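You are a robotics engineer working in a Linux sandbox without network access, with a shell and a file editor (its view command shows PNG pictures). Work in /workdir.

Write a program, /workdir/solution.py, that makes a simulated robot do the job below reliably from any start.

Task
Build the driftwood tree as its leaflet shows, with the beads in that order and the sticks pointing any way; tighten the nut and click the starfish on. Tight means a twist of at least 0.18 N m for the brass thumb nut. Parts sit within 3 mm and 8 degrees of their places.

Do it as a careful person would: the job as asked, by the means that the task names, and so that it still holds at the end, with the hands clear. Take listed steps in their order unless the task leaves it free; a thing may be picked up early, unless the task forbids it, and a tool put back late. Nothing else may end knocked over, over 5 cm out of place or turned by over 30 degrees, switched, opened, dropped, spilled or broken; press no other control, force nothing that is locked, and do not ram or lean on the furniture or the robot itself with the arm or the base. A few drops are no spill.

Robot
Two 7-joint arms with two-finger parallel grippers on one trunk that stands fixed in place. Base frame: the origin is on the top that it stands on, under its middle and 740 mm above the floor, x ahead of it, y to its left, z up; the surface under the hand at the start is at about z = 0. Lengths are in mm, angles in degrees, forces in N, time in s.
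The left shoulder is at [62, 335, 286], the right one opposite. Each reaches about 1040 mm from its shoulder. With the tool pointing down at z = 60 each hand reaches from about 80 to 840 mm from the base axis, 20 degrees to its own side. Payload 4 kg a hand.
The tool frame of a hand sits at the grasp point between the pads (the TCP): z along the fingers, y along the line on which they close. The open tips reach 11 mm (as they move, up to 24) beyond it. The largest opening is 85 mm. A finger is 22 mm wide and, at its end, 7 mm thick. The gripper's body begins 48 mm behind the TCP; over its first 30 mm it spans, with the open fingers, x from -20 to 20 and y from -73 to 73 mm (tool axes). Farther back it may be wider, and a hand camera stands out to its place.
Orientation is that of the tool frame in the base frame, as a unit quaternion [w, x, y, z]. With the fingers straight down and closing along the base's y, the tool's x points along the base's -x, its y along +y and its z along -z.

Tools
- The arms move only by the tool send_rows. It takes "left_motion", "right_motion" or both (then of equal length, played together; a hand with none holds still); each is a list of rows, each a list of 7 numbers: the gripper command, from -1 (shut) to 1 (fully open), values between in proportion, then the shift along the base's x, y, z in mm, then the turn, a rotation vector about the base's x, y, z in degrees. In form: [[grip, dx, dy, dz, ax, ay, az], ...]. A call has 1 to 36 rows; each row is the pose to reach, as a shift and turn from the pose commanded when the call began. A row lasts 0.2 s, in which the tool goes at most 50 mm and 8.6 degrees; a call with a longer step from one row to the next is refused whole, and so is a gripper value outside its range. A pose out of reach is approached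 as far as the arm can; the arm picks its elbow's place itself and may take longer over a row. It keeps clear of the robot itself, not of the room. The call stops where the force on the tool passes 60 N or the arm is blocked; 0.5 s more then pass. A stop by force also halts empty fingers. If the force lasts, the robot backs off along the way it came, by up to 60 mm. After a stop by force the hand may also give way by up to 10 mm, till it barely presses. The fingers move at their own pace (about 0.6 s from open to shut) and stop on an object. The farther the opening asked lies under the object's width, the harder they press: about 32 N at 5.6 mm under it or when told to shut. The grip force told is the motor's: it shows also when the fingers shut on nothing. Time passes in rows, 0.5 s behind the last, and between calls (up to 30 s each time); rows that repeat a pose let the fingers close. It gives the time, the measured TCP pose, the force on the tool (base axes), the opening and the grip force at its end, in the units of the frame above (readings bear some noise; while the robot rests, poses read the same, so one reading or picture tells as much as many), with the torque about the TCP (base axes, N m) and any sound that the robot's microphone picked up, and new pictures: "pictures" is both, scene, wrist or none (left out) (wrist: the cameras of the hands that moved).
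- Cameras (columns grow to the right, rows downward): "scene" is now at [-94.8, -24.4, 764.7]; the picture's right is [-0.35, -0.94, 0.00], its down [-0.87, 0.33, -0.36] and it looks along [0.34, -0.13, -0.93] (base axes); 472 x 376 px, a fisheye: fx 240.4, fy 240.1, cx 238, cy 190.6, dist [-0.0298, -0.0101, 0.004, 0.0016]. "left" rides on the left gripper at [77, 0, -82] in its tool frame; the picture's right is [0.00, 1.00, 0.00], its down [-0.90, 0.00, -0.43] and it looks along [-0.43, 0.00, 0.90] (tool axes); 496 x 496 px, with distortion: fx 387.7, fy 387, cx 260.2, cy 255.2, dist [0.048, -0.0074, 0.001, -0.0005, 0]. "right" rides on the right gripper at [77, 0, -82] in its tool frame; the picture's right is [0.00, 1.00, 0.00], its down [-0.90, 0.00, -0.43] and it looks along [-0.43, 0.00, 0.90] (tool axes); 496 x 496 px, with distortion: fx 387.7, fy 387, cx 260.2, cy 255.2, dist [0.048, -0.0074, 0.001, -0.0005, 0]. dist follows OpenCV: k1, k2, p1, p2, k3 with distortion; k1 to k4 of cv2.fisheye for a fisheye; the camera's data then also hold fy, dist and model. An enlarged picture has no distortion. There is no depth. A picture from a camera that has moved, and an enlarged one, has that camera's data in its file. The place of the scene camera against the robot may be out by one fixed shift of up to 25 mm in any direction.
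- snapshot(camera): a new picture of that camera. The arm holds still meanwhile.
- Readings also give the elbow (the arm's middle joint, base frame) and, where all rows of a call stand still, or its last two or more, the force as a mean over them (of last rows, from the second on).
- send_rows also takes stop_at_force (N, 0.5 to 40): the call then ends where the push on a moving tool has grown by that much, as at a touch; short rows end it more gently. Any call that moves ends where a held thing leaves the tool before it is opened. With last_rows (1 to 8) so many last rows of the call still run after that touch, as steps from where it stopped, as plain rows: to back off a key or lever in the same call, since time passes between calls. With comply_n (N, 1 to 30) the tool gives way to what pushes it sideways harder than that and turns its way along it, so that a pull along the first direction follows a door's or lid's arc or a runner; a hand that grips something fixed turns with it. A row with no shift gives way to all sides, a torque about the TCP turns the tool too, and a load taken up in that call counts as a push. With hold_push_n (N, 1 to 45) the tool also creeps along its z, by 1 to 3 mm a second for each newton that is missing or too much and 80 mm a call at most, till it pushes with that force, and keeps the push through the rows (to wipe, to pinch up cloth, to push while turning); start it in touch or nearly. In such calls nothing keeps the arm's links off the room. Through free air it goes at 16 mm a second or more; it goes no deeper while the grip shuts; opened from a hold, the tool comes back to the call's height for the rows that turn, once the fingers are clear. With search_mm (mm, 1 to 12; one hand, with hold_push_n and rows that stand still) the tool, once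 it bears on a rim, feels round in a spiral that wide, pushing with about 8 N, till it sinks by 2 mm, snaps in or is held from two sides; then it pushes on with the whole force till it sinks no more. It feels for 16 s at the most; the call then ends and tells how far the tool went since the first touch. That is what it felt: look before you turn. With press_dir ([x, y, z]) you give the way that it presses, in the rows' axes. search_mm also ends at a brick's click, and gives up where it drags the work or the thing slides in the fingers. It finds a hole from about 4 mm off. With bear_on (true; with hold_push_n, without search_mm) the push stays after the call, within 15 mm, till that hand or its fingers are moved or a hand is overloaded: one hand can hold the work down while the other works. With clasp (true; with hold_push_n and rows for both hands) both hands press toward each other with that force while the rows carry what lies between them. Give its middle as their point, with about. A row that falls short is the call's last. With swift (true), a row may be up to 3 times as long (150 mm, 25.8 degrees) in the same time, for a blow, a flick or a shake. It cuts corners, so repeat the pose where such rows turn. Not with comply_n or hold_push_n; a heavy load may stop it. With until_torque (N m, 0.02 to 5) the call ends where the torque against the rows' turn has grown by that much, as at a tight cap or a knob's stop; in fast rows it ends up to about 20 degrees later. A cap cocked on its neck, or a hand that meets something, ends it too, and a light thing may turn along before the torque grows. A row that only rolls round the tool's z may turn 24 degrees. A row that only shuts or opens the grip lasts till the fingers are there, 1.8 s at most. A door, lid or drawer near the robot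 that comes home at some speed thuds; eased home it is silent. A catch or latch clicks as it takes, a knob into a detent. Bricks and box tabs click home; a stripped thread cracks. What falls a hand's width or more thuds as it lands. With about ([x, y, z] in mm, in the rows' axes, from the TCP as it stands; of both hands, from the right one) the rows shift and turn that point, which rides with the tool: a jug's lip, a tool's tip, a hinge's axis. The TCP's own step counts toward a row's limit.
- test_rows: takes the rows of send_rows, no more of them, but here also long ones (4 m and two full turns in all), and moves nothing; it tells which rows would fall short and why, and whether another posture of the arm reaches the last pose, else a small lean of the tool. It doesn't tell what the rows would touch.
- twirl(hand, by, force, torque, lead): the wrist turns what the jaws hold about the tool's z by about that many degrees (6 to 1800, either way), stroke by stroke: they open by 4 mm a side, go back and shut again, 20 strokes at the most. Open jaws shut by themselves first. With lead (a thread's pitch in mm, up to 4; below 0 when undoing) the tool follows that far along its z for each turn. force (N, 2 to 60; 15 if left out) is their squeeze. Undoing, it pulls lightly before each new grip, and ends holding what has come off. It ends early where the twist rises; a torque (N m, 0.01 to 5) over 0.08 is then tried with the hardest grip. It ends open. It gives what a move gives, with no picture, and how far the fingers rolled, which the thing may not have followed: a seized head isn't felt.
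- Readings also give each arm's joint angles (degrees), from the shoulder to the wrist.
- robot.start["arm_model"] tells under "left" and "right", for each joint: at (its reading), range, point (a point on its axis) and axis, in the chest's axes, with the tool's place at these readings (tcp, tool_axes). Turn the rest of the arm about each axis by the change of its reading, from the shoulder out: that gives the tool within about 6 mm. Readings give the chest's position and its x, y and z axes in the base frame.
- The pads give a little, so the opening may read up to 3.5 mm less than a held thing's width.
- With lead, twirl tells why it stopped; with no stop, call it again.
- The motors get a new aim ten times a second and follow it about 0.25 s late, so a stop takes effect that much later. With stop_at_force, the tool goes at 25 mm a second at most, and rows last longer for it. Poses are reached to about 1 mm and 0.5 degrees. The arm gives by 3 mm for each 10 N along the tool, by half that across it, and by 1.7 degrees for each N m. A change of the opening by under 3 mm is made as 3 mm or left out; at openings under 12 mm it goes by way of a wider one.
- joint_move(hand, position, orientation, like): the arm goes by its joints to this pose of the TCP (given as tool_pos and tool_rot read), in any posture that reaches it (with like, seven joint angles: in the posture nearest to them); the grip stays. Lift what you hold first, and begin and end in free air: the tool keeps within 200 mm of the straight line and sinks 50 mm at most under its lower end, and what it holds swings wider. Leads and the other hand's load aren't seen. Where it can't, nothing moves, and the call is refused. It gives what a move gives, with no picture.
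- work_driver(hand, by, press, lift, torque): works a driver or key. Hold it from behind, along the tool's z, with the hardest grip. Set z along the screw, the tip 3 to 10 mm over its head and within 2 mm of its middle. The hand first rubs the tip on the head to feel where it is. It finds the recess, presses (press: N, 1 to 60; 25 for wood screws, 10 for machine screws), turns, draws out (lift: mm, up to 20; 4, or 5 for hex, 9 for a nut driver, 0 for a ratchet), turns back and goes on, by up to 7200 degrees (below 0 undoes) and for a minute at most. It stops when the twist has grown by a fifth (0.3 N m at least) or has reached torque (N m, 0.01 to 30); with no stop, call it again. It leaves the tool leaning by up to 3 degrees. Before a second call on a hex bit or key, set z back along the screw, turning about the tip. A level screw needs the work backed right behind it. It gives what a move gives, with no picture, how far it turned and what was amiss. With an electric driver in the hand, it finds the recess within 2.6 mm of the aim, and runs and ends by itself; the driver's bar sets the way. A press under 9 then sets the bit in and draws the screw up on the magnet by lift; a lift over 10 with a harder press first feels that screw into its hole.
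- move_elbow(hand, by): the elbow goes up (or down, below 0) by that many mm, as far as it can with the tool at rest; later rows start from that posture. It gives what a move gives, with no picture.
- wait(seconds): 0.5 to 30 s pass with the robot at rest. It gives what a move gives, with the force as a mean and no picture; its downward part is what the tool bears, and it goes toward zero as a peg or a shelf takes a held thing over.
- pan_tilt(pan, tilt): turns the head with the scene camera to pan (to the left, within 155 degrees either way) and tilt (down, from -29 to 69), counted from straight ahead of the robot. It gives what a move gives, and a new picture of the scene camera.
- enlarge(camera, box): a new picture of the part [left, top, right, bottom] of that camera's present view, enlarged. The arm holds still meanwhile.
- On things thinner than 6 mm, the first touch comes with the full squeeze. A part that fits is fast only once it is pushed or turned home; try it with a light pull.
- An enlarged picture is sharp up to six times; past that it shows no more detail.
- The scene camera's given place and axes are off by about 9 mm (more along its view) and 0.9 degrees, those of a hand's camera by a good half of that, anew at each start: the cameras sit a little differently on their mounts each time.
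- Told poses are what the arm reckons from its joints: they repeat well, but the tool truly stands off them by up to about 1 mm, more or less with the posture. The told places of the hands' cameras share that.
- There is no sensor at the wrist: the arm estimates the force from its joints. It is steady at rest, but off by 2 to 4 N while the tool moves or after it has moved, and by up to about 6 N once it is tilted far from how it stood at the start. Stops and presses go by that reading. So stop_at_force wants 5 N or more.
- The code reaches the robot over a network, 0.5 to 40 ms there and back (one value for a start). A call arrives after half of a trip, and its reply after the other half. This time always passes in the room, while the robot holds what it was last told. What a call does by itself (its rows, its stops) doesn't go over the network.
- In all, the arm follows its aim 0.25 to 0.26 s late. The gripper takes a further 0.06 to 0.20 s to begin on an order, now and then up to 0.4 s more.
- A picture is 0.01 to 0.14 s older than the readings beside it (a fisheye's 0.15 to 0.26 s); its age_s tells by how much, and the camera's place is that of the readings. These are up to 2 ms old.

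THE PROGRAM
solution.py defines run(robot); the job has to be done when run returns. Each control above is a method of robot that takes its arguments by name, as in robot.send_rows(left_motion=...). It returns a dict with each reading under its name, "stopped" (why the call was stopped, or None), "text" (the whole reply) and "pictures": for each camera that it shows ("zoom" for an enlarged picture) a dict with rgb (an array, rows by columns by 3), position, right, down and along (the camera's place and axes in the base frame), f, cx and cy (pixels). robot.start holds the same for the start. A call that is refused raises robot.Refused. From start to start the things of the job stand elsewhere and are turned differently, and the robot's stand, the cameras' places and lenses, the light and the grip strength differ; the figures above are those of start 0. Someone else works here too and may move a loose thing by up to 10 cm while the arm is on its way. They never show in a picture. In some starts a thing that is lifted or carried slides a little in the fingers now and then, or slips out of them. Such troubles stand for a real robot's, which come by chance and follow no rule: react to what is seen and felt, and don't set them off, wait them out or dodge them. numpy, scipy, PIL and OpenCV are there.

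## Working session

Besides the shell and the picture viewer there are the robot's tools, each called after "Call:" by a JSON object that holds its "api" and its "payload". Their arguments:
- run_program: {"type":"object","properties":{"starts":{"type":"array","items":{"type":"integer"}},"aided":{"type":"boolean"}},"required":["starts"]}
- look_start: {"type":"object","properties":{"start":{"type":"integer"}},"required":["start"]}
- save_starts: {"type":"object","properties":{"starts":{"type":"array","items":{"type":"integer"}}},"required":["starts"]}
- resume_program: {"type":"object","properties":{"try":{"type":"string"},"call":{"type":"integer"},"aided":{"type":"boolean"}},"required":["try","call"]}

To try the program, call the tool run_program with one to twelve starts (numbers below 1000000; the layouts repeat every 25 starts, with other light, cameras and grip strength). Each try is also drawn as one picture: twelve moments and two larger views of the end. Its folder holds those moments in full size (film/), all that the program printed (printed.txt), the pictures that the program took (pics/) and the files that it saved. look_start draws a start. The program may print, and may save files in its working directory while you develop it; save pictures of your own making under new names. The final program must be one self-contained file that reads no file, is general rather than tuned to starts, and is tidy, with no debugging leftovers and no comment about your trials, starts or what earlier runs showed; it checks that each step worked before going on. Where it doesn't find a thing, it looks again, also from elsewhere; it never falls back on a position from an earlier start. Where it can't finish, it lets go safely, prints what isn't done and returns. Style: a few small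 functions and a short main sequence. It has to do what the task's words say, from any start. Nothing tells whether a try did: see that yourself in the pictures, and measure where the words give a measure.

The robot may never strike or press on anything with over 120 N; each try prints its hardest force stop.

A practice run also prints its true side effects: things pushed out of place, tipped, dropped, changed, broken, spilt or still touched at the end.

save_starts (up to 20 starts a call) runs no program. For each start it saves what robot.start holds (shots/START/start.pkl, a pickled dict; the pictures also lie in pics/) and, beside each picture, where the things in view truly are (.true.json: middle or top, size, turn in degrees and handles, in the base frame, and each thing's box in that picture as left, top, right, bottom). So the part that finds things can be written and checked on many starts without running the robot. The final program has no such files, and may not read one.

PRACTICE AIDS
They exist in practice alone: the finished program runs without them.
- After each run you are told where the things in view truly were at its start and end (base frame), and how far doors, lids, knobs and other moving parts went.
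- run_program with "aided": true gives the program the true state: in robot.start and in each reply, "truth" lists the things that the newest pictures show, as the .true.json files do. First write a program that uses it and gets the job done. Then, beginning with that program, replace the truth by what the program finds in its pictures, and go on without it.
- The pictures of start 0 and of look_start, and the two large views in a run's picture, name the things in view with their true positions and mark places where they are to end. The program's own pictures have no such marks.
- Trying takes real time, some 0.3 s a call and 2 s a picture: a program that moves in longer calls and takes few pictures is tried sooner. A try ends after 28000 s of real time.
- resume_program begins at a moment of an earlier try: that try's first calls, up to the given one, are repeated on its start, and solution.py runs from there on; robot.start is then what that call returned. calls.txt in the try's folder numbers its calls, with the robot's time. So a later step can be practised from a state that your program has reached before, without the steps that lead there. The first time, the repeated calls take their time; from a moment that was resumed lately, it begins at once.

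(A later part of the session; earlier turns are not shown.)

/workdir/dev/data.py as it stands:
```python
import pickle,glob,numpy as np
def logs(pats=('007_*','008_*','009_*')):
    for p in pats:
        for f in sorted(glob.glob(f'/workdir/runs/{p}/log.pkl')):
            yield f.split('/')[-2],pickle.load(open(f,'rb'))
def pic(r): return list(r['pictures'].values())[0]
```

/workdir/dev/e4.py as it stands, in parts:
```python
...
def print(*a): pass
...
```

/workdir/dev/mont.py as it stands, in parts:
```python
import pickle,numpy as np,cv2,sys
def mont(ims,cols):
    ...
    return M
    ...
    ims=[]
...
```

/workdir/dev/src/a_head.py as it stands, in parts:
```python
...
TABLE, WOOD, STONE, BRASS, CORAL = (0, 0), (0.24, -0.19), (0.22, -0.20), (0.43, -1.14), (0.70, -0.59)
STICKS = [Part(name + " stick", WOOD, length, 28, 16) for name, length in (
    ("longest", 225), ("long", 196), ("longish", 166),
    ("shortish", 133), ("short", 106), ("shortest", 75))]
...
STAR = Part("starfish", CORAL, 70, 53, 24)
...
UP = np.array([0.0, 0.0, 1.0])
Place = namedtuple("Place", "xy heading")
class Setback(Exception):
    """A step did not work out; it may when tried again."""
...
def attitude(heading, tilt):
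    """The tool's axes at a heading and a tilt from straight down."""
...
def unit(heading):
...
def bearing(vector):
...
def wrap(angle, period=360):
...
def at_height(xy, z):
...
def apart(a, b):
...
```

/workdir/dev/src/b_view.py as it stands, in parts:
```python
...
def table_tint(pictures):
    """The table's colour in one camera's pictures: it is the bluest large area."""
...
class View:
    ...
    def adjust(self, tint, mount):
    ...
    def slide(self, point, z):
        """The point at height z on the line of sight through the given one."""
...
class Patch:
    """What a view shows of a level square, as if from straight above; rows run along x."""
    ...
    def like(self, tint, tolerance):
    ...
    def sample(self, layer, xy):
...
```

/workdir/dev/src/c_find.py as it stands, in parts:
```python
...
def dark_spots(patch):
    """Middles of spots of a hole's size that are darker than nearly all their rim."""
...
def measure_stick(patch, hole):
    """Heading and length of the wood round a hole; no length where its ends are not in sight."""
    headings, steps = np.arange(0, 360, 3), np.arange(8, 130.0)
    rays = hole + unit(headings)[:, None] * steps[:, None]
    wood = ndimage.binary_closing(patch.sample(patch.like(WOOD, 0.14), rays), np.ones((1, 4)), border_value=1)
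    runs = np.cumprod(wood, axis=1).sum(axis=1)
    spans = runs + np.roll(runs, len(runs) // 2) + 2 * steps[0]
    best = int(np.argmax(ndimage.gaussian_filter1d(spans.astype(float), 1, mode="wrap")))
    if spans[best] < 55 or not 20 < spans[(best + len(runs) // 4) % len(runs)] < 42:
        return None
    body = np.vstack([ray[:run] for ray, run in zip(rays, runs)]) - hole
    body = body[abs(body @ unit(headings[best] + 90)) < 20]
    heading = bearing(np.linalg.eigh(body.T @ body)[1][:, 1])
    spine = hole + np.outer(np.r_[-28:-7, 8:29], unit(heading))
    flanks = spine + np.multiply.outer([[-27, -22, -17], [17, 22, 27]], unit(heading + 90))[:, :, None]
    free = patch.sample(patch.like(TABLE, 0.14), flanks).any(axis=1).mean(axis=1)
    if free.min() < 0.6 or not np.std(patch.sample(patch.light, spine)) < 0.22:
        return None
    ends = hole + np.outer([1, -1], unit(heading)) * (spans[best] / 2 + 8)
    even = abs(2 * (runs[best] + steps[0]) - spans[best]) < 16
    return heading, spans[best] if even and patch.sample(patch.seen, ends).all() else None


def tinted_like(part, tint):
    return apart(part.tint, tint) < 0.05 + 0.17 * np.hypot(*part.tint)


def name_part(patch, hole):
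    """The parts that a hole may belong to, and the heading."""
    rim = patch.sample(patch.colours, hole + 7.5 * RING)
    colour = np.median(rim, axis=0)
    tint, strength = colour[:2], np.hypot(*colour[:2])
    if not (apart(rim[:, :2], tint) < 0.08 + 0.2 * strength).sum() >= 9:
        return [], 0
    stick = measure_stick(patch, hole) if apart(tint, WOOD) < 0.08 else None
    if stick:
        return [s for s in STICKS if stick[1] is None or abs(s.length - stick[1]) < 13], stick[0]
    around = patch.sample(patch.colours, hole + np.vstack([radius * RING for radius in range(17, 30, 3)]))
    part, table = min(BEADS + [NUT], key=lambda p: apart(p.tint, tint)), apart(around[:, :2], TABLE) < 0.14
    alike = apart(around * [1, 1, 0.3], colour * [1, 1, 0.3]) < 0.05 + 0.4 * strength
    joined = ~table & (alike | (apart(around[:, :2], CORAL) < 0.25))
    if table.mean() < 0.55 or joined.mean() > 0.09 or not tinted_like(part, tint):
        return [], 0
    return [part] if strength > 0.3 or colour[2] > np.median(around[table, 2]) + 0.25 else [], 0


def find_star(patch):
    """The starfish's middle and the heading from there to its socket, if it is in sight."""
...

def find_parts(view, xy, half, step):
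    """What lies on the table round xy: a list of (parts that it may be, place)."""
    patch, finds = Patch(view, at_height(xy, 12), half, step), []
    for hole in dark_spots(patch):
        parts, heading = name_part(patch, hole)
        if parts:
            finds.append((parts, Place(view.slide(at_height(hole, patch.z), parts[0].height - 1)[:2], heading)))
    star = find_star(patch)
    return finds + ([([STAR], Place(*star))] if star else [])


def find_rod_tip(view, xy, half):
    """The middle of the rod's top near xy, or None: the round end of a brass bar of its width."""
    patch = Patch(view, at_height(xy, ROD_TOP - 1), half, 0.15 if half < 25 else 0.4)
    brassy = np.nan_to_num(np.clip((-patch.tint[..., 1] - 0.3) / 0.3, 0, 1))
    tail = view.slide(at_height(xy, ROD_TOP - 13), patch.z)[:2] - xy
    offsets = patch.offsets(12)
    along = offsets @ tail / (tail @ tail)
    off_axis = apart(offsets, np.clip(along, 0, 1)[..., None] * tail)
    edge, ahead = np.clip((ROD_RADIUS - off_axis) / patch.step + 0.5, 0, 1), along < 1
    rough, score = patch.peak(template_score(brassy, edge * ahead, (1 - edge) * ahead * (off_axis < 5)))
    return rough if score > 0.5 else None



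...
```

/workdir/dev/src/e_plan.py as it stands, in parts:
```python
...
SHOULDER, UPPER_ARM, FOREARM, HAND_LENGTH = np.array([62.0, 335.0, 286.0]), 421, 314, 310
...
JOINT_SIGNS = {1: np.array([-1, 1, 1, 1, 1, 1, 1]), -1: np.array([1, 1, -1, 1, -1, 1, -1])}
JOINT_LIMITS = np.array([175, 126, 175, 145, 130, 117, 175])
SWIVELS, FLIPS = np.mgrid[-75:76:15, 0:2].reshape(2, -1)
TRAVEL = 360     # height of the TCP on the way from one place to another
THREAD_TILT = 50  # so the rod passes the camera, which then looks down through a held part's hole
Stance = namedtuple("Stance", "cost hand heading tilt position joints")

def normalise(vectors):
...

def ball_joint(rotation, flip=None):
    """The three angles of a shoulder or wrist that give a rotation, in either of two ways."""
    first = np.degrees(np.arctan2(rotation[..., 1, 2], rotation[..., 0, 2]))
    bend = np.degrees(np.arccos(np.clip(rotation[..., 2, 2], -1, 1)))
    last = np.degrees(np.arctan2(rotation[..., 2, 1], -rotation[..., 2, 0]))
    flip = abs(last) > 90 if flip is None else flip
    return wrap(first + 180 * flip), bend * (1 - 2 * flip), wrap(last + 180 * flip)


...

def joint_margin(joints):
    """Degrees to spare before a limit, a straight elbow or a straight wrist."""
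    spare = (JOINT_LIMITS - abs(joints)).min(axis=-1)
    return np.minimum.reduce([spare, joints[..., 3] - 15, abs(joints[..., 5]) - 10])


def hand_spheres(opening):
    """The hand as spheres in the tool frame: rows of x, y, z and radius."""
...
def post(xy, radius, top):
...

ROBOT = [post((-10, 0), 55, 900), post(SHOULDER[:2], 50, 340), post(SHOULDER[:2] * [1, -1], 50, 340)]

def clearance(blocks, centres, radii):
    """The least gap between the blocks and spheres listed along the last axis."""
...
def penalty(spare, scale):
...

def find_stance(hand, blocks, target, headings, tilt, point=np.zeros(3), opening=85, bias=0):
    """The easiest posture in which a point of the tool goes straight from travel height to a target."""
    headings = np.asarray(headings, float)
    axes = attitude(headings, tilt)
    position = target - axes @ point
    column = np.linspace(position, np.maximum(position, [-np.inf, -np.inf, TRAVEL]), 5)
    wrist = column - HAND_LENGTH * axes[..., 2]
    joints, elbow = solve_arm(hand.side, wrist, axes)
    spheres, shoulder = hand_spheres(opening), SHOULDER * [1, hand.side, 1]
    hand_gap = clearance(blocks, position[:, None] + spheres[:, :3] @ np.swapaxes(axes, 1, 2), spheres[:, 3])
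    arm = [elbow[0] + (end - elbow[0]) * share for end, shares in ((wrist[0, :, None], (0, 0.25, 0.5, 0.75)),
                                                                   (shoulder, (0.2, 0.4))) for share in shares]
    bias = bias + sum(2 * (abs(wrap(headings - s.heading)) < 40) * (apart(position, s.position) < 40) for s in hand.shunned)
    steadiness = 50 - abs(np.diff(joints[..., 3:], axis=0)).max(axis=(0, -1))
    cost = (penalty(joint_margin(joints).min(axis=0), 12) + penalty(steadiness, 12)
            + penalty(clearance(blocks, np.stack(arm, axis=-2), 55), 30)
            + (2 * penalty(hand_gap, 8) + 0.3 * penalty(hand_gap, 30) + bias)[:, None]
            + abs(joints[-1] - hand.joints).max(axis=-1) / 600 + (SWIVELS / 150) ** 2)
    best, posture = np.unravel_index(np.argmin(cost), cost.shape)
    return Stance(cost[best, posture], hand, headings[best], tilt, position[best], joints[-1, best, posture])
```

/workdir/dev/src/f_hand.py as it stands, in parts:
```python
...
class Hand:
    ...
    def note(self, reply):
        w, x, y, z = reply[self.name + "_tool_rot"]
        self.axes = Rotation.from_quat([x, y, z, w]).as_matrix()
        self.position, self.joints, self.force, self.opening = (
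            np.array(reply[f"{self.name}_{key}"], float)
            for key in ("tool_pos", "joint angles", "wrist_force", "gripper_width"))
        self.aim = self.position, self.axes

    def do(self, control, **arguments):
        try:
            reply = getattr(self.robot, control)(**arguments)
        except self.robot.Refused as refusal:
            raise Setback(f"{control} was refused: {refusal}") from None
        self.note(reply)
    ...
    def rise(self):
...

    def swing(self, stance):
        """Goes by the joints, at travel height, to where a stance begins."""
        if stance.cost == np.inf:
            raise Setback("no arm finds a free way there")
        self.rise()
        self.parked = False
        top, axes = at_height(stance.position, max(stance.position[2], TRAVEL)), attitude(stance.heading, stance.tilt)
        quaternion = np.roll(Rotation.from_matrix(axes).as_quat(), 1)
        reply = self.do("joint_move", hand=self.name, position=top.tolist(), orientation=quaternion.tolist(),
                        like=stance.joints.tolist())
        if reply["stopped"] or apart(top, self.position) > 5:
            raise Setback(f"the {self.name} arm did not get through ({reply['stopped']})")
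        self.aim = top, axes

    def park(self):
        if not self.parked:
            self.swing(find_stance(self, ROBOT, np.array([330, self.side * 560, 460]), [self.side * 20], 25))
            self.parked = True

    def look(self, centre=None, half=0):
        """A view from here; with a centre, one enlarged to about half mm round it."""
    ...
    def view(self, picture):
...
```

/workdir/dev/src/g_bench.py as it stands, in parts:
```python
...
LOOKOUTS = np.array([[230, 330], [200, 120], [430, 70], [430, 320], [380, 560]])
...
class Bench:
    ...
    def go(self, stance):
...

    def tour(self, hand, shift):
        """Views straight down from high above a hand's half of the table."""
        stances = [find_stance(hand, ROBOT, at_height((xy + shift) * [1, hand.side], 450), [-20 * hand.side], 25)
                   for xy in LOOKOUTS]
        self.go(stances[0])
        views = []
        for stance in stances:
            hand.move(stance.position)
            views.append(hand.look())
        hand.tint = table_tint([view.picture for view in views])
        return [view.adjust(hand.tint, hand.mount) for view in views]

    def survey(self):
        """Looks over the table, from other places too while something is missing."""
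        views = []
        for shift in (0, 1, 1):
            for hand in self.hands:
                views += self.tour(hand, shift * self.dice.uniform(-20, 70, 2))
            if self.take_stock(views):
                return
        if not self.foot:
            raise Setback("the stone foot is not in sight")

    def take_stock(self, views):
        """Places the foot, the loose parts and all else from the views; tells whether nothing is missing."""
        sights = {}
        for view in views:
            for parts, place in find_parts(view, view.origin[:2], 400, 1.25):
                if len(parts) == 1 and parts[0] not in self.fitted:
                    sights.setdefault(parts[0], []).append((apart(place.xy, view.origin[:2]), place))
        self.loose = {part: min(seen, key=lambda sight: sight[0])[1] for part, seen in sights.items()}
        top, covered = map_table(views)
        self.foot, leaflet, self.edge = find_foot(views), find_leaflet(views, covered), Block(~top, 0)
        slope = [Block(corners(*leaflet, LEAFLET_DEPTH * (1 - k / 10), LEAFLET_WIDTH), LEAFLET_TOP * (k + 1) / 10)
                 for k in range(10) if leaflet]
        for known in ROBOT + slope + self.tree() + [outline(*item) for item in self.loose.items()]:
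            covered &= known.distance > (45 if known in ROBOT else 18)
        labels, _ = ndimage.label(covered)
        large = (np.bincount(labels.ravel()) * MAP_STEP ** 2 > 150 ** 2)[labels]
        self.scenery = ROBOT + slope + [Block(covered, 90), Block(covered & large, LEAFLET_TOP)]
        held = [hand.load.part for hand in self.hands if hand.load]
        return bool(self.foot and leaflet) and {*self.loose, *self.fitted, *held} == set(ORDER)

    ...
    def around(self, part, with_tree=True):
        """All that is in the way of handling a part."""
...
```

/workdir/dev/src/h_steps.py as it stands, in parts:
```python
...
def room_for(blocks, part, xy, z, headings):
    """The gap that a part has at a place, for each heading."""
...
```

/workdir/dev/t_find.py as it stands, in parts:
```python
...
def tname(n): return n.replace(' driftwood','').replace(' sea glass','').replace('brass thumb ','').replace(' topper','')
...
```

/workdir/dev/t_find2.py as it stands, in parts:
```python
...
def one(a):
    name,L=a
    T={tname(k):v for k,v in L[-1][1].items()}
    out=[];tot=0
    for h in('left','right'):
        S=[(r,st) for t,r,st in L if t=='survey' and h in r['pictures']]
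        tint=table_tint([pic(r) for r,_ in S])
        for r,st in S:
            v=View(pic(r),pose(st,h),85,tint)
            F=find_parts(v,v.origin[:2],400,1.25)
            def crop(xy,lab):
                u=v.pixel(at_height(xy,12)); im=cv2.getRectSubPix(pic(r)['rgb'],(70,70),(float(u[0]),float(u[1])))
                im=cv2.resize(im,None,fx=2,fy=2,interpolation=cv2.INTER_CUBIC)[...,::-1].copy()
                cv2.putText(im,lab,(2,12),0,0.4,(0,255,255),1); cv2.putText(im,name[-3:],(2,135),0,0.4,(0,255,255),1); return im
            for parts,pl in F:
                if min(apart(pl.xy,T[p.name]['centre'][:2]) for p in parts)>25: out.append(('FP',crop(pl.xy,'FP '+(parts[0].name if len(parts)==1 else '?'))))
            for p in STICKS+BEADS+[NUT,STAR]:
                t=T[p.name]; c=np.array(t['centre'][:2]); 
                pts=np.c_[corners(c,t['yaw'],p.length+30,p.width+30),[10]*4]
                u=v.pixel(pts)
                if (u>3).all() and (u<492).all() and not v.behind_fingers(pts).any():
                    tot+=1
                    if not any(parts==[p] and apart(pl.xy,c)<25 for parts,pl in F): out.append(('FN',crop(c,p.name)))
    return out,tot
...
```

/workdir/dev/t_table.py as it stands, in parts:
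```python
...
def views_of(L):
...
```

```bash
cd /workdir && python3 - <<'E'
import pickle,glob,numpy as np
r=np.array(pickle.load(open(sorted(glob.glob('runs/013*/res.pkl'))[-1],'rb')))
ok=r[r[:,0]==1]; no=r[r[:,0]==0]
print(len(ok),len(no)); print('ok: dev,sink,tilt,dq,flip,qerr max',ok.max(0)[1:])
print('ok by tilt',ok[np.argsort(-ok[:,3])][:10,1:].tolist())
print('no by tilt',no[np.argsort(no[:,3])][:14,1:].tolist())
E
```

```text
92 38
ok: dev,sink,tilt,dq,flip,qerr max [495 230 103 279   1  15]
ok by tilt [[152, 150, 103, 222, 0, 2], [96, 93, 103, 251, 0, 1], [79, 74, 102, 264, 0, 2], [135, 129, 101, 228, 0, 2], [79, 75, 96, 269, 0, 1], [154, 142, 96, 221, 0, 2], [399, 0, 93, 216, 0, 4], [68, 68, 89, 257, 0, 1], [72, 69, 89, 253, 0, 0], [412, 75, 87, 213, 1, 0]]
no by tilt [[35, 3, 1, 47, 0, 0], [50, 13, 5, 105, 0, 0], [249, 13, 13, 159, 1, 0], [146, 0, 16, 140, 1, 0], [145, 0, 16, 69, 0, 0], [126, 0, 18, 103, 1, 0], [263, 0, 22, 149, 1, 0], [28, 24, 22, 110, 0, 0], [264, 21, 25, 202, 1, 0], [408, 0, 27, 205, 1, 0], [393, 42, 29, 198, 1, 0], [49, 19, 32, 116, 0, 0], [377, 3, 33, 159, 1, 0], [446, 0, 37, 165, 1, 0]]
```

```bash
cd /workdir && grep -n -m2 -B2 "w 0.0\|left the tool" runs/013_start0/dev.txt | cut -c1-250; python3 - <<'E'
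import pickle,glob,numpy as np,re
r=np.array(pickle.load(open(sorted(glob.glob('runs/013*/res.pkl'))[-1],'rb')))
n=[int(l.split()[0]) for l in open('runs/013_start0/dev.txt') if ' w 0.0' in l][0]
r=r[:n-1]; ok=r[r[:,0]==1]; no=r[r[:,0]==0]
print(n,'dev,sink,tilt,dq,flip'); print('ok',ok[:,1:6].tolist()); print('no',no[np.argsort(no[:,3])][:,1:6].tolist())
E
```

```text
93-   SETBACK joint_move was refused: it found no way there; nothing moved
94-59 swing REFUSED
95:60 r swing t 278.7 [ 231.5 -329.2  360.5] w 0.0 F [-0.5  1.3 -1.1] q [  29   19   40   98   -2  116 -166] the right upper arm leant on something, up to 19 N | heard: thud, thud | stopped (right hand): the held thing left the tool; the commanded po
96:   SETBACK the right arm did not get through (stopped (right hand): the held thing left the tool; the commanded pose is now the measured one)
60 dev,sink,tilt,dq,flip
ok [[60, 18, 2, 43, 0], [26, 0, 2, 57, 0], [29, 7, 1, 42, 0], [41, 11, 4, 88, 0], [28, 9, 3, 38, 0], [50, 0, 7, 67, 0], [123, 122, 77, 209, 0], [136, 134, 70, 204, 0], [45, 0, 1, 41, 0], [19, 0, 1, 46, 0], [32, 0, 2, 66, 0], [14, 0, 3, 65, 0], [145, 0, 10, 70, 0], [30, 0, 1, 31, 0], [49, 44, 9, 91, 0], [53, 51, 55, 208, 0], [56, 0, 16, 162, 0], [150, 0, 39, 104, 0], [7, 0, 0, 18, 0], [114, 0, 1, 96, 0], [95, 10, 2, 55, 0], [45, 2, 1, 118, 0], [152, 150, 103, 222, 0], [76, 20, 6, 85, 0]]
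no [[50, 13, 5, 105, 0], [249, 13, 13, 159, 1], [146, 0, 16, 140, 1], [145, 0, 16, 69, 0], [126, 0, 18, 103, 1], [28, 24, 22, 110, 0], [263, 0, 22, 149, 1], [264, 21, 25, 202, 1], [408, 0, 27, 205, 1], [393, 42, 29, 198, 1], [49, 19, 32, 116, 0], [377, 3, 33, 159, 1], [446, 0, 37, 165, 1], [230, 0, 44, 176, 0], [410, 1, 47, 180, 1], [425, 32, 51, 172, 1], [332, 0, 51, 148, 1], [248, 141, 51, 189, 1], [331, 47, 53, 184, 1], [250, 34, 57, 214, 1], [115, 108, 58, 197, 0], [121, 118, 63, 214, 0], [338, 64, 65, 179, 1], [523, 147, 65, 204, 1], [71, 64, 69, 211, 0], [348, 166, 69, 197, 1], [151, 147, 70, 203, 0], [134, 112, 70, 226, 0], [105, 91, 72, 237, 0], [164, 161, 78, 215, 0], [402, 124, 85, 211, 1], [88, 82, 89, 252, 0], [80, 78, 91, 255, 0], [141, 127, 91, 234, 0], [160, 123, 92, 230, 0]]
```

```bash
cd /workdir
python3 - <<'E'
s=open('dev/src/e_plan.py').read()
s=s.replace("SWIVELS, FLIPS = np.mgrid[-75:76:15, 0:2].reshape(2, -1)","SWIVELS = np.arange(-75, 76, 15)")
s=s.replace('"cost hand heading tilt position joints")','"cost hand heading tilt swivel position way")')
old=s[s.index('def ball_joint'):s.index('def joint_margin')]
s=s.replace(old,'''def ball_joint(rotation):
    """The three angles of a shoulder or wrist that give a rotation."""
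    return np.degrees([np.arctan2(rotation[..., 1, 2], rotation[..., 0, 2]),
                       np.arccos(np.clip(rotation[..., 2, 2], -1, 1)),
                       np.arctan2(rotation[..., 2, 1], -rotation[..., 2, 0])])


def solve_arm(side, wrist, axes, swivel):
    """Joint angles and elbow for places of the wrist, tool axes and swivels of the elbow from on top."""
    shoulder, swivel = SHOULDER * [1, side, 1], np.radians(swivel)[..., None]
    span, way = apart(wrist, shoulder)[..., None], normalise(wrist - shoulder)
    high = normalise(UP - way[..., 2:] * way)
    out = high * np.cos(swivel) + np.cross(way, high) * np.sin(swivel)
    ahead = np.clip((UPPER_ARM ** 2 - FOREARM ** 2 + span ** 2) / (2 * span * UPPER_ARM), -1, 1)
    upper, hinge = way * ahead + out * np.sqrt(1 - ahead ** 2), np.cross(out, way)
    fore = normalise(wrist - shoulder - UPPER_ARM * upper)
    upper_axes, fore_axes = (np.stack([np.cross(hinge, link), hinge, link], axis=-1) for link in (upper, fore))
    pan, lean, roll = ball_joint(upper_axes)
    back, bend = abs(roll) > 90, np.degrees(np.arccos(np.clip((upper * fore).sum(axis=-1), -1, 1)))
    joints = np.stack([wrap(pan + 180 * back), np.where(back, -lean, lean), wrap(roll + 180 * back), bend,
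                       *ball_joint(np.swapaxes(fore_axes, -1, -2) @ axes * [-1, -1, 1])], axis=-1)
    return joints * JOINT_SIGNS[side], shoulder + UPPER_ARM * upper


''')
s=s.replace("abs(joints[..., 5]) - 10","joints[..., 5] - 10")
s=s.replace("ROBOT = [post((-10, 0), 55, 900), post(SHOULDER[:2], 50, 340), post(SHOULDER[:2] * [1, -1], 50, 340)]","ROBOT = [post((-10, 0), 55, 900), post(SHOULDER[:2], 55, 400), post(SHOULDER[:2] * [1, -1], 55, 400)]")
s=s[:s.index('def find_stance')]+'''def room_for(blocks, part, middle, headings):
    """The gap that a level part has at places and headings."""
    spine = unit(headings)[..., None, :] * np.linspace(-0.5, 0.5, 11)[:, None] * (part.length - part.width)
    return clearance(blocks, middle[..., None, :] + spine @ np.eye(2, 3), part.width / 2 + 3)


def path_to(hand, position, headings, tilt):
    """Places, headings, tilts and swivels of five poses on the way and five down to each position.

    A load is carried from where it is, in a bow that keeps away from the robot.
    """
    share = np.minimum(np.arange(10) / 5, 1)[:, None] if hand.load else np.ones((10, 1))
    start, top = hand.stance or Stance(0, hand, 0, 0, 0, None, None), np.maximum(position, [-np.inf, -np.inf, TRAVEL])
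    lifted = np.maximum(hand.position, [-np.inf, -np.inf, TRAVEL])
    places = lifted + share[..., None] * (top - lifted)
    bow = np.clip(330 - (lifted + top)[:, 0] / 2, 0, apart(top, lifted) / 2)
    places[..., 0] += np.sin(np.pi * share) * bow
    places[5:] = np.linspace(top, position, 5)
    return (places, *(old + share * (new - old) for old, new in (
        (start.heading, headings), (start.tilt, tilt), (start.swivel, SWIVELS))))


def find_stance(hand, blocks, target, headings, tilt, point=np.zeros(3), opening=85, bias=0):
    """The easiest posture in which a point of the tool comes straight down on a target."""
    headings, bias = np.broadcast_arrays(np.asarray(headings, float), bias)
    if hand.load:
        headings = hand.stance.heading + (headings - hand.stance.heading) % 360
        headings, bias = np.r_[headings, headings - 360], np.r_[bias, bias]
    position = target - attitude(headings, tilt) @ point
    places, turns, tilts, swivels = path_to(hand, position, headings, tilt)
    axes, spheres = attitude(turns, tilts), hand_spheres(opening)
    wrist = (places - HAND_LENGTH * axes[..., 2])[:, :, None]
    joints, elbow = solve_arm(hand.side, wrist, axes[:, :, None], swivels[:, None])
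    arm = [elbow + (end - elbow) * share for end, shares in (
        (wrist, (0, 0.25, 0.5, 0.75)), (SHOULDER * [1, hand.side, 1], (0.2, 0.35))) for share in shares]
    gap = clearance(blocks, places[1:, :, None] + spheres[:, :3] @ np.swapaxes(axes[1:], -1, -2), spheres[:, 3]).min(axis=0)
    bias = bias + 2 * penalty(gap, 8) + 0.3 * penalty(gap, 30) + sum(
        2 * (abs(wrap(headings - old.heading)) < 40) * (apart(position, old.position) < 40) for old in hand.shunned)
    if hand.load:
        bias = bias + np.exp(-room_for(ROBOT, hand.load.part, places[1:], turns[1:]).min(axis=0) / 30)
    cost = (bias[:, None] + penalty(joint_margin(joints[1:]).min(axis=0), 12) + (SWIVELS / 150) ** 2
            + penalty(75 - abs(np.diff(joints[..., 3:], axis=0)).max(axis=(0, -1)), 15)
            + penalty(clearance(blocks, np.stack(arm, axis=-2)[1:], 55).min(axis=0), 30)
            + abs(joints[5] - hand.joints)[..., 3:].max(axis=-1) / 500)
    best, swivel = np.unravel_index(np.argmin(cost), cost.shape)
    way = [(places[k, best], axes[k, best], joints[k, best, swivel]) for k in range(1 if hand.load else 5, 6)]
    return Stance(cost[best, swivel], hand, headings[best], tilt, SWIVELS[swivel], position[best], way)
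'''
open('dev/src/e_plan.py','w').write(s)

s=open('dev/src/f_hand.py').read()
old=s[s.index('    def swing('):s.index('    def park')]
s=s.replace(old,'''    def swing(self, stance):
        """Goes by the joints, at travel height, to where a stance begins."""
        if stance.cost == np.inf:
            raise Setback("no arm finds a free way there")
        self.rise()
        self.parked = False
        for count, (position, axes, joints) in enumerate(stance.way, 1):
            if count == len(stance.way) or abs(joints - self.joints).max() > 25:
                reply = self.do("joint_move", hand=self.name, position=position.tolist(), like=joints.tolist(),
                                orientation=np.roll(Rotation.from_matrix(axes).as_quat(), 1).tolist())
                if reply["stopped"] or apart(position, self.position) > 5:
                    raise Setback(f"the {self.name} arm did not get through ({reply['stopped']})")
                self.aim = position, axes

''')
s=s.replace("        self.aim = self.position, self.axes\n","""        self.aim = self.position, self.axes
        self.heading = bearing(self.axes[:, 1]) - 90
        self.tilt = np.degrees(np.arctan2(self.axes[2, 0], -self.axes[2, 2]))
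        swivels = np.arange(-180, 180, 3)
        elbows = solve_arm(self.side, self.position - HAND_LENGTH * self.axes[:, 2], self.axes, swivels)[1]
        self.swivel = swivels[np.argmin(apart(elbows, reply[self.name + "_elbow"]))]
""")
open('dev/src/f_hand.py','w').write(s)
s=open('dev/src/e_plan.py').read()
s=s.replace("    start, top = hand.stance or Stance(0, hand, 0, 0, 0, None, None), np.maximum(position, [-np.inf, -np.inf, TRAVEL])\n    lifted = np.maximum(hand.position, [-np.inf, -np.inf, TRAVEL])\n","    lifted, top = (np.maximum(place, [-np.inf, -np.inf, TRAVEL]) for place in (hand.position, position))\n")
s=s.replace("(start.heading, headings), (start.tilt, tilt), (start.swivel, SWIVELS)","(hand.heading, headings), (hand.tilt, tilt), (hand.swivel, SWIVELS)").replace("hand.stance.heading","hand.heading")
s=s.replace('"cost hand heading tilt swivel position way")','"cost hand heading tilt position way")').replace("tilt, SWIVELS[swivel], position[best]","tilt, position[best]")
s=s.replace("opening=85, bias=0):","opening=85, bias=0, carrying=True):").replace("""    headings, bias = np.broadcast_arrays(np.asarray(headings, float), bias)
    if hand.load:""","""    headings, bias = np.broadcast_arrays(np.asarray(headings, float), bias)
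    if hand.load:""")
s=s.replace(", carrying=True):","):")
open('dev/src/e_plan.py','w').write(s)

s=open('dev/src/g_bench.py').read()
old=s[s.index('    def tour('):s.index('    def survey')]
s=s.replace(old,'''    def tour(self, hand, shift):
        """Views straight down from high above a hand's half of the table."""
        views = []
        for xy in (LOOKOUTS + shift) * [1, hand.side]:
            stance = find_stance(hand, ROBOT, at_height(xy, 450), hand.side * np.array([-20, 20]), 25, bias=[0, 0.5])
            if stance.cost < np.inf:
                views.append(self.go(stance).look())
        hand.tint = table_tint([view.picture for view in views])
        return [view.adjust(hand.tint, hand.mount) for view in views]

''')
s=s.replace('''                if len(parts) == 1 and parts[0] not in self.fitted:
                    sights.setdefault(parts[0], []).append((apart(place.xy, view.origin[:2]), place))
''','''                if part not in self.fitted:
                    sights.setdefault(part, []).append((apart(place.xy, view.origin[:2]) + 500 * doubt, place))
''').replace("for parts, place in find_parts","for part, place, doubt in find_parts")
open('dev/src/g_bench.py','w').write(s)

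s=open('dev/src/c_find.py').read()
s=s.replace('"""Heading and length of the wood round a hole; no length where its ends are not in sight."""','"""The heading of the stick round a hole, and the length that each end in sight gives."""')
old=s[s.index('    ends = hole + np.outer([1, -1]'):s.index('def tinted_like')]
s=s.replace(old,'''    ends = [best, (best + len(runs) // 2) % len(runs)]
    beyond = [hole + np.outer(runs[end] + steps[0] + [6, 10], unit(headings[end])) for end in ends]
    clear = [patch.sample(patch.like(TABLE, 0.14), points).all() for points in beyond]
    return heading, 2 * (runs[ends][clear] + steps[0])


''')
s=s.replace('"""The parts that a hole may belong to, and the heading."""','"""The part that a hole belongs to, its heading, and whether one end alone told its length."""')
s=s.replace('''    if stick:
        return [s for s in STICKS if stick[1] is None or abs(s.length - stick[1]) < 13], stick[0]
''','''    if stick and len(stick[1]) and np.ptp(stick[1]) < 30:
        part = min(STICKS, key=lambda s: abs(s.length - stick[1].mean()))
        return (part, stick[0], len(stick[1]) < 2) if abs(part.length - stick[1].mean()) < 13 else None
''').replace("        return [], 0\n","        return None\n")
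s=s.replace("return [part] if strength > 0.3 or colour[2] > np.median(around[table, 2]) + 0.25 else [], 0","return (part, 0, False) if strength > 0.3 or colour[2] > np.median(around[table, 2]) + 0.25 else None")
old=s[s.index('def find_parts'):s.index('def find_rod_tip')]
s=s.replace(old,'''def find_parts(view, xy, half, step):
    """What lies on the table round xy: for each find the part, its place and whether it is in doubt."""
    patch = Patch(view, at_height(xy, 12), half, step)
    for hole in dark_spots(patch):
        named = name_part(patch, hole)
        if named:
            part, heading, doubt = named
            yield part, Place(view.slide(at_height(hole, patch.z), part.height - 1)[:2], heading), doubt
    star = find_star(patch)
    if star:
        yield STAR, Place(*star), False


''')
open('dev/src/c_find.py','w').write(s)
s=open('dev/t_find2.py').read()
s=s.replace("F=find_parts(v,v.origin[:2],400,1.25)","F=[([p],pl) for p,pl,d in find_parts(v,v.origin[:2],400,1.25)]")
open('dev/t_find2.py','w').write(s)
E
cd dev && time python3 -W ignore t_find2.py
```

```text
visible 1001 FN 7 FP 1
real	0m41.753s
user	1m18.532s
sys	0m2.519s
```

View /workdir/dev/m.png

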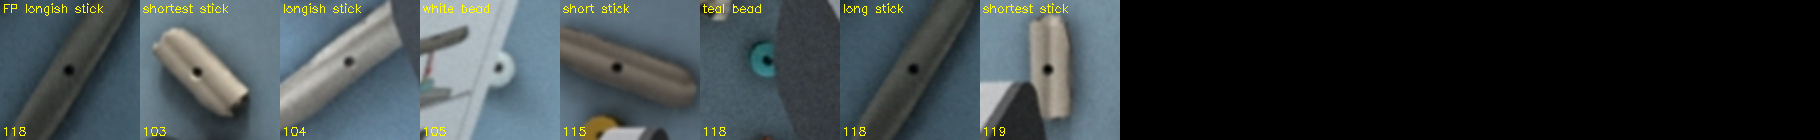

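```bash
cd /workdir/dev && cat > t_len.py <<'E'
from t_find import *
from t_table import views_of
import t_find
from multiprocessing import Pool
def one(a):
    name,L=a; T={tname(k):v for k,v in L[-1][1].items()}; out=[]
    for v in views_of(L):
        patch=Patch(v,at_height(v.origin[:2],12),400,1.25)
        for h in dark_spots(patch):
            for p in STICKS:
                if apart(h,T[p.name]['centre'][:2])<18:
                    m=measure_stick(patch,h)
                    if m and len(m[1]): out.append((p.length,len(m[1]),m[1].mean()-p.length,np.ptp(m[1])))
    return out
if __name__=='__main__':
    R=np.array(sum(Pool(2).map(one,list(logs())),[]))
    for n in(2,1):
        for p in STICKS:
            r=R[(R[:,0]==p.length)&(R[:,1]==n)]
            if len(r): print(n,p.length,len(r),np.percentile(r[:,2],[0,5,50,95,100]).round(),'ptp',np.percentile(r[:,3],[50,100]))
E
python3 - <<'E'
s=open('src/c_find.py').read()
s=s.replace('''    wood = ndimage.binary_closing(patch.sample(patch.like(WOOD, 0.14), rays), np.ones((1, 4)), border_value=1)
''','''    tints = patch.sample(patch.tint, rays)
    wood = ndimage.binary_closing(apart(tints, WOOD) < np.minimum(apart(tints, TABLE), 0.2), np.ones((1, 5)), border_value=1)
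''')
open('src/c_find.py','w').write(s)
E
python3 -W ignore t_len.py
```

```text
2 225 77 [-10.  -8.  -3.   2.  11.] ptp [ 6. 24.]
2 196 57 [-9. -8. -4.  1.  1.] ptp [ 4. 12.]
2 166 70 [-32.  -6.  -2.   3.   5.] ptp [ 4. 64.]
2 133 74 [-3. -2.  0.  4.  6.] ptp [ 6. 16.]
2 106 98 [-1.  0.  2.  5. 11.] ptp [ 6. 16.]
2 75 78 [-6. -3. -1.  4.  5.] ptp [  6. 108.]
1 225 32 [-3. -3.  3.  7.  9.] ptp [0. 0.]
1 196 22 [-10.  -6.   0.   6.   6.] ptp [0. 0.]
1 166 20 [-10.  -6.   2.   8.   8.] ptp [0. 0.]
1 133 11 [-1. -1.  3. 10. 11.] ptp [0. 0.]
1 106 8 [-4. -4.  5. 12. 14.] ptp [0. 0.]
1 75 5 [-1.  1.  9. 11. 11.] ptp [0. 0.]
```

```bash
cd /workdir; wc -l dev/src/*.py; cat dev/build.sh; cat dev/wrap.py
```

```text
   77 dev/src/a_head.py
  107 dev/src/b_view.py
  121 dev/src/c_find.py
   53 dev/src/d_table.py
  138 dev/src/e_plan.py
   95 dev/src/f_hand.py
   88 dev/src/g_bench.py
  232 dev/src/h_steps.py
   14 dev/src/z_run.py
  925 total
#!/bin/bash
cd /workdir
cat dev/src/*.py > solution.py
[ "$1" = dev ] && cat $2 dev/wrap.py >> solution.py
python3 -m py_compile solution.py && wc -l solution.py


# ---- dev wrapper
import pickle as _pk, traceback as _tb, sys as _sys, time as _time
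QUIET=globals().get("QUIET",False); _LOG=[]; _OUT=open('dev.txt','w')
def dbg(*a): _OUT.write(' '.join(str(np.round(x,1)) if isinstance(x,(float,np.ndarray)) else str(x) for x in a)+'\n'); _OUT.flush()
_N=[0]
def _chain():
    f=_sys._getframe(2); n=[]
    while f and len(n)<5:
        if f.f_code.co_name not in('do','send','_do','_look','_run','run','<module>','<listcomp>'): n.append(f.f_code.co_name)
        if f.f_code.co_name=='_run': break
        f=f.f_back
    return '<'.join(n)
_do0=Hand.do
def _do(self,control,**k):
    _N[0]+=1; r0=[None]; note=self.note
    def n2(r): r0[0]=r; note(r)
    self.note=n2
    try: return _do0(self,control,**k)
    finally:
        del self.note; r=r0[0]
        if r is None: dbg(_N[0],_chain(),'REFUSED')
        else:
            ex=[l for l in r['text'].split('\n') if not l.startswith(('left_','right_','time','chest','head')) and 'joints allow' not in l]
            dbg(_N[0],self.name[0],_chain(),'t',r['time'],self.position,'w',float(self.opening),'F',self.force,'q',np.round(self.joints).astype(int),' | '.join(ex)[:400])
Hand.do=_do
_look0=Hand.look
def _look(self,*a):
    _N[0]+=1; v=_look0(self,*a)
    _LOG.append(dict(n=_N[0],tag=_chain(),hand=self.name,picture=v.picture,pose=v.pose,opening=v.opening,tint=self.tint,mount=self.mount.copy(),args=a,load=None if self.load is None else (self.load.part.name,self.load.tilt,self.load.point)))
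    return v
Hand.look=_look
_go0=Bench.go
def _go(self,st):
    dbg('   stance',st.hand.name,'cost',float(st.cost),'head',float(st.heading),'tilt',st.tilt,st.position,np.round(st.joints).astype(int)); return _go0(self,st)
Bench.go=_go
_init0=Setback.__init__
def _init(self,*a): _init0(self,*a); dbg('   SETBACK',*a); (_N[0]<0 or not QUIET) and print(_N[0],*a)
Setback.__init__=_init
def save_state(b):
    _pk.dump(dict(hands=[(h.tint,h.mount) for h in b.hands],fitted={p.name:v for p,v in b.fitted.items()},loose={p.name:tuple(v) for p,v in b.loose.items()},foot=tuple(b.foot),
       scenery=[(k.distance==0,k.top) for k in b.scenery],edge=b.edge.distance==0),open('state.pkl','wb'))
_real_run=run
def _run(robot):
    try: _real_run(robot)
    except Exception: print(_tb.format_exc()[-250:]); dbg(_tb.format_exc())
    finally: _pk.dump(_LOG,open('log.pkl','wb'))
run=_run
```

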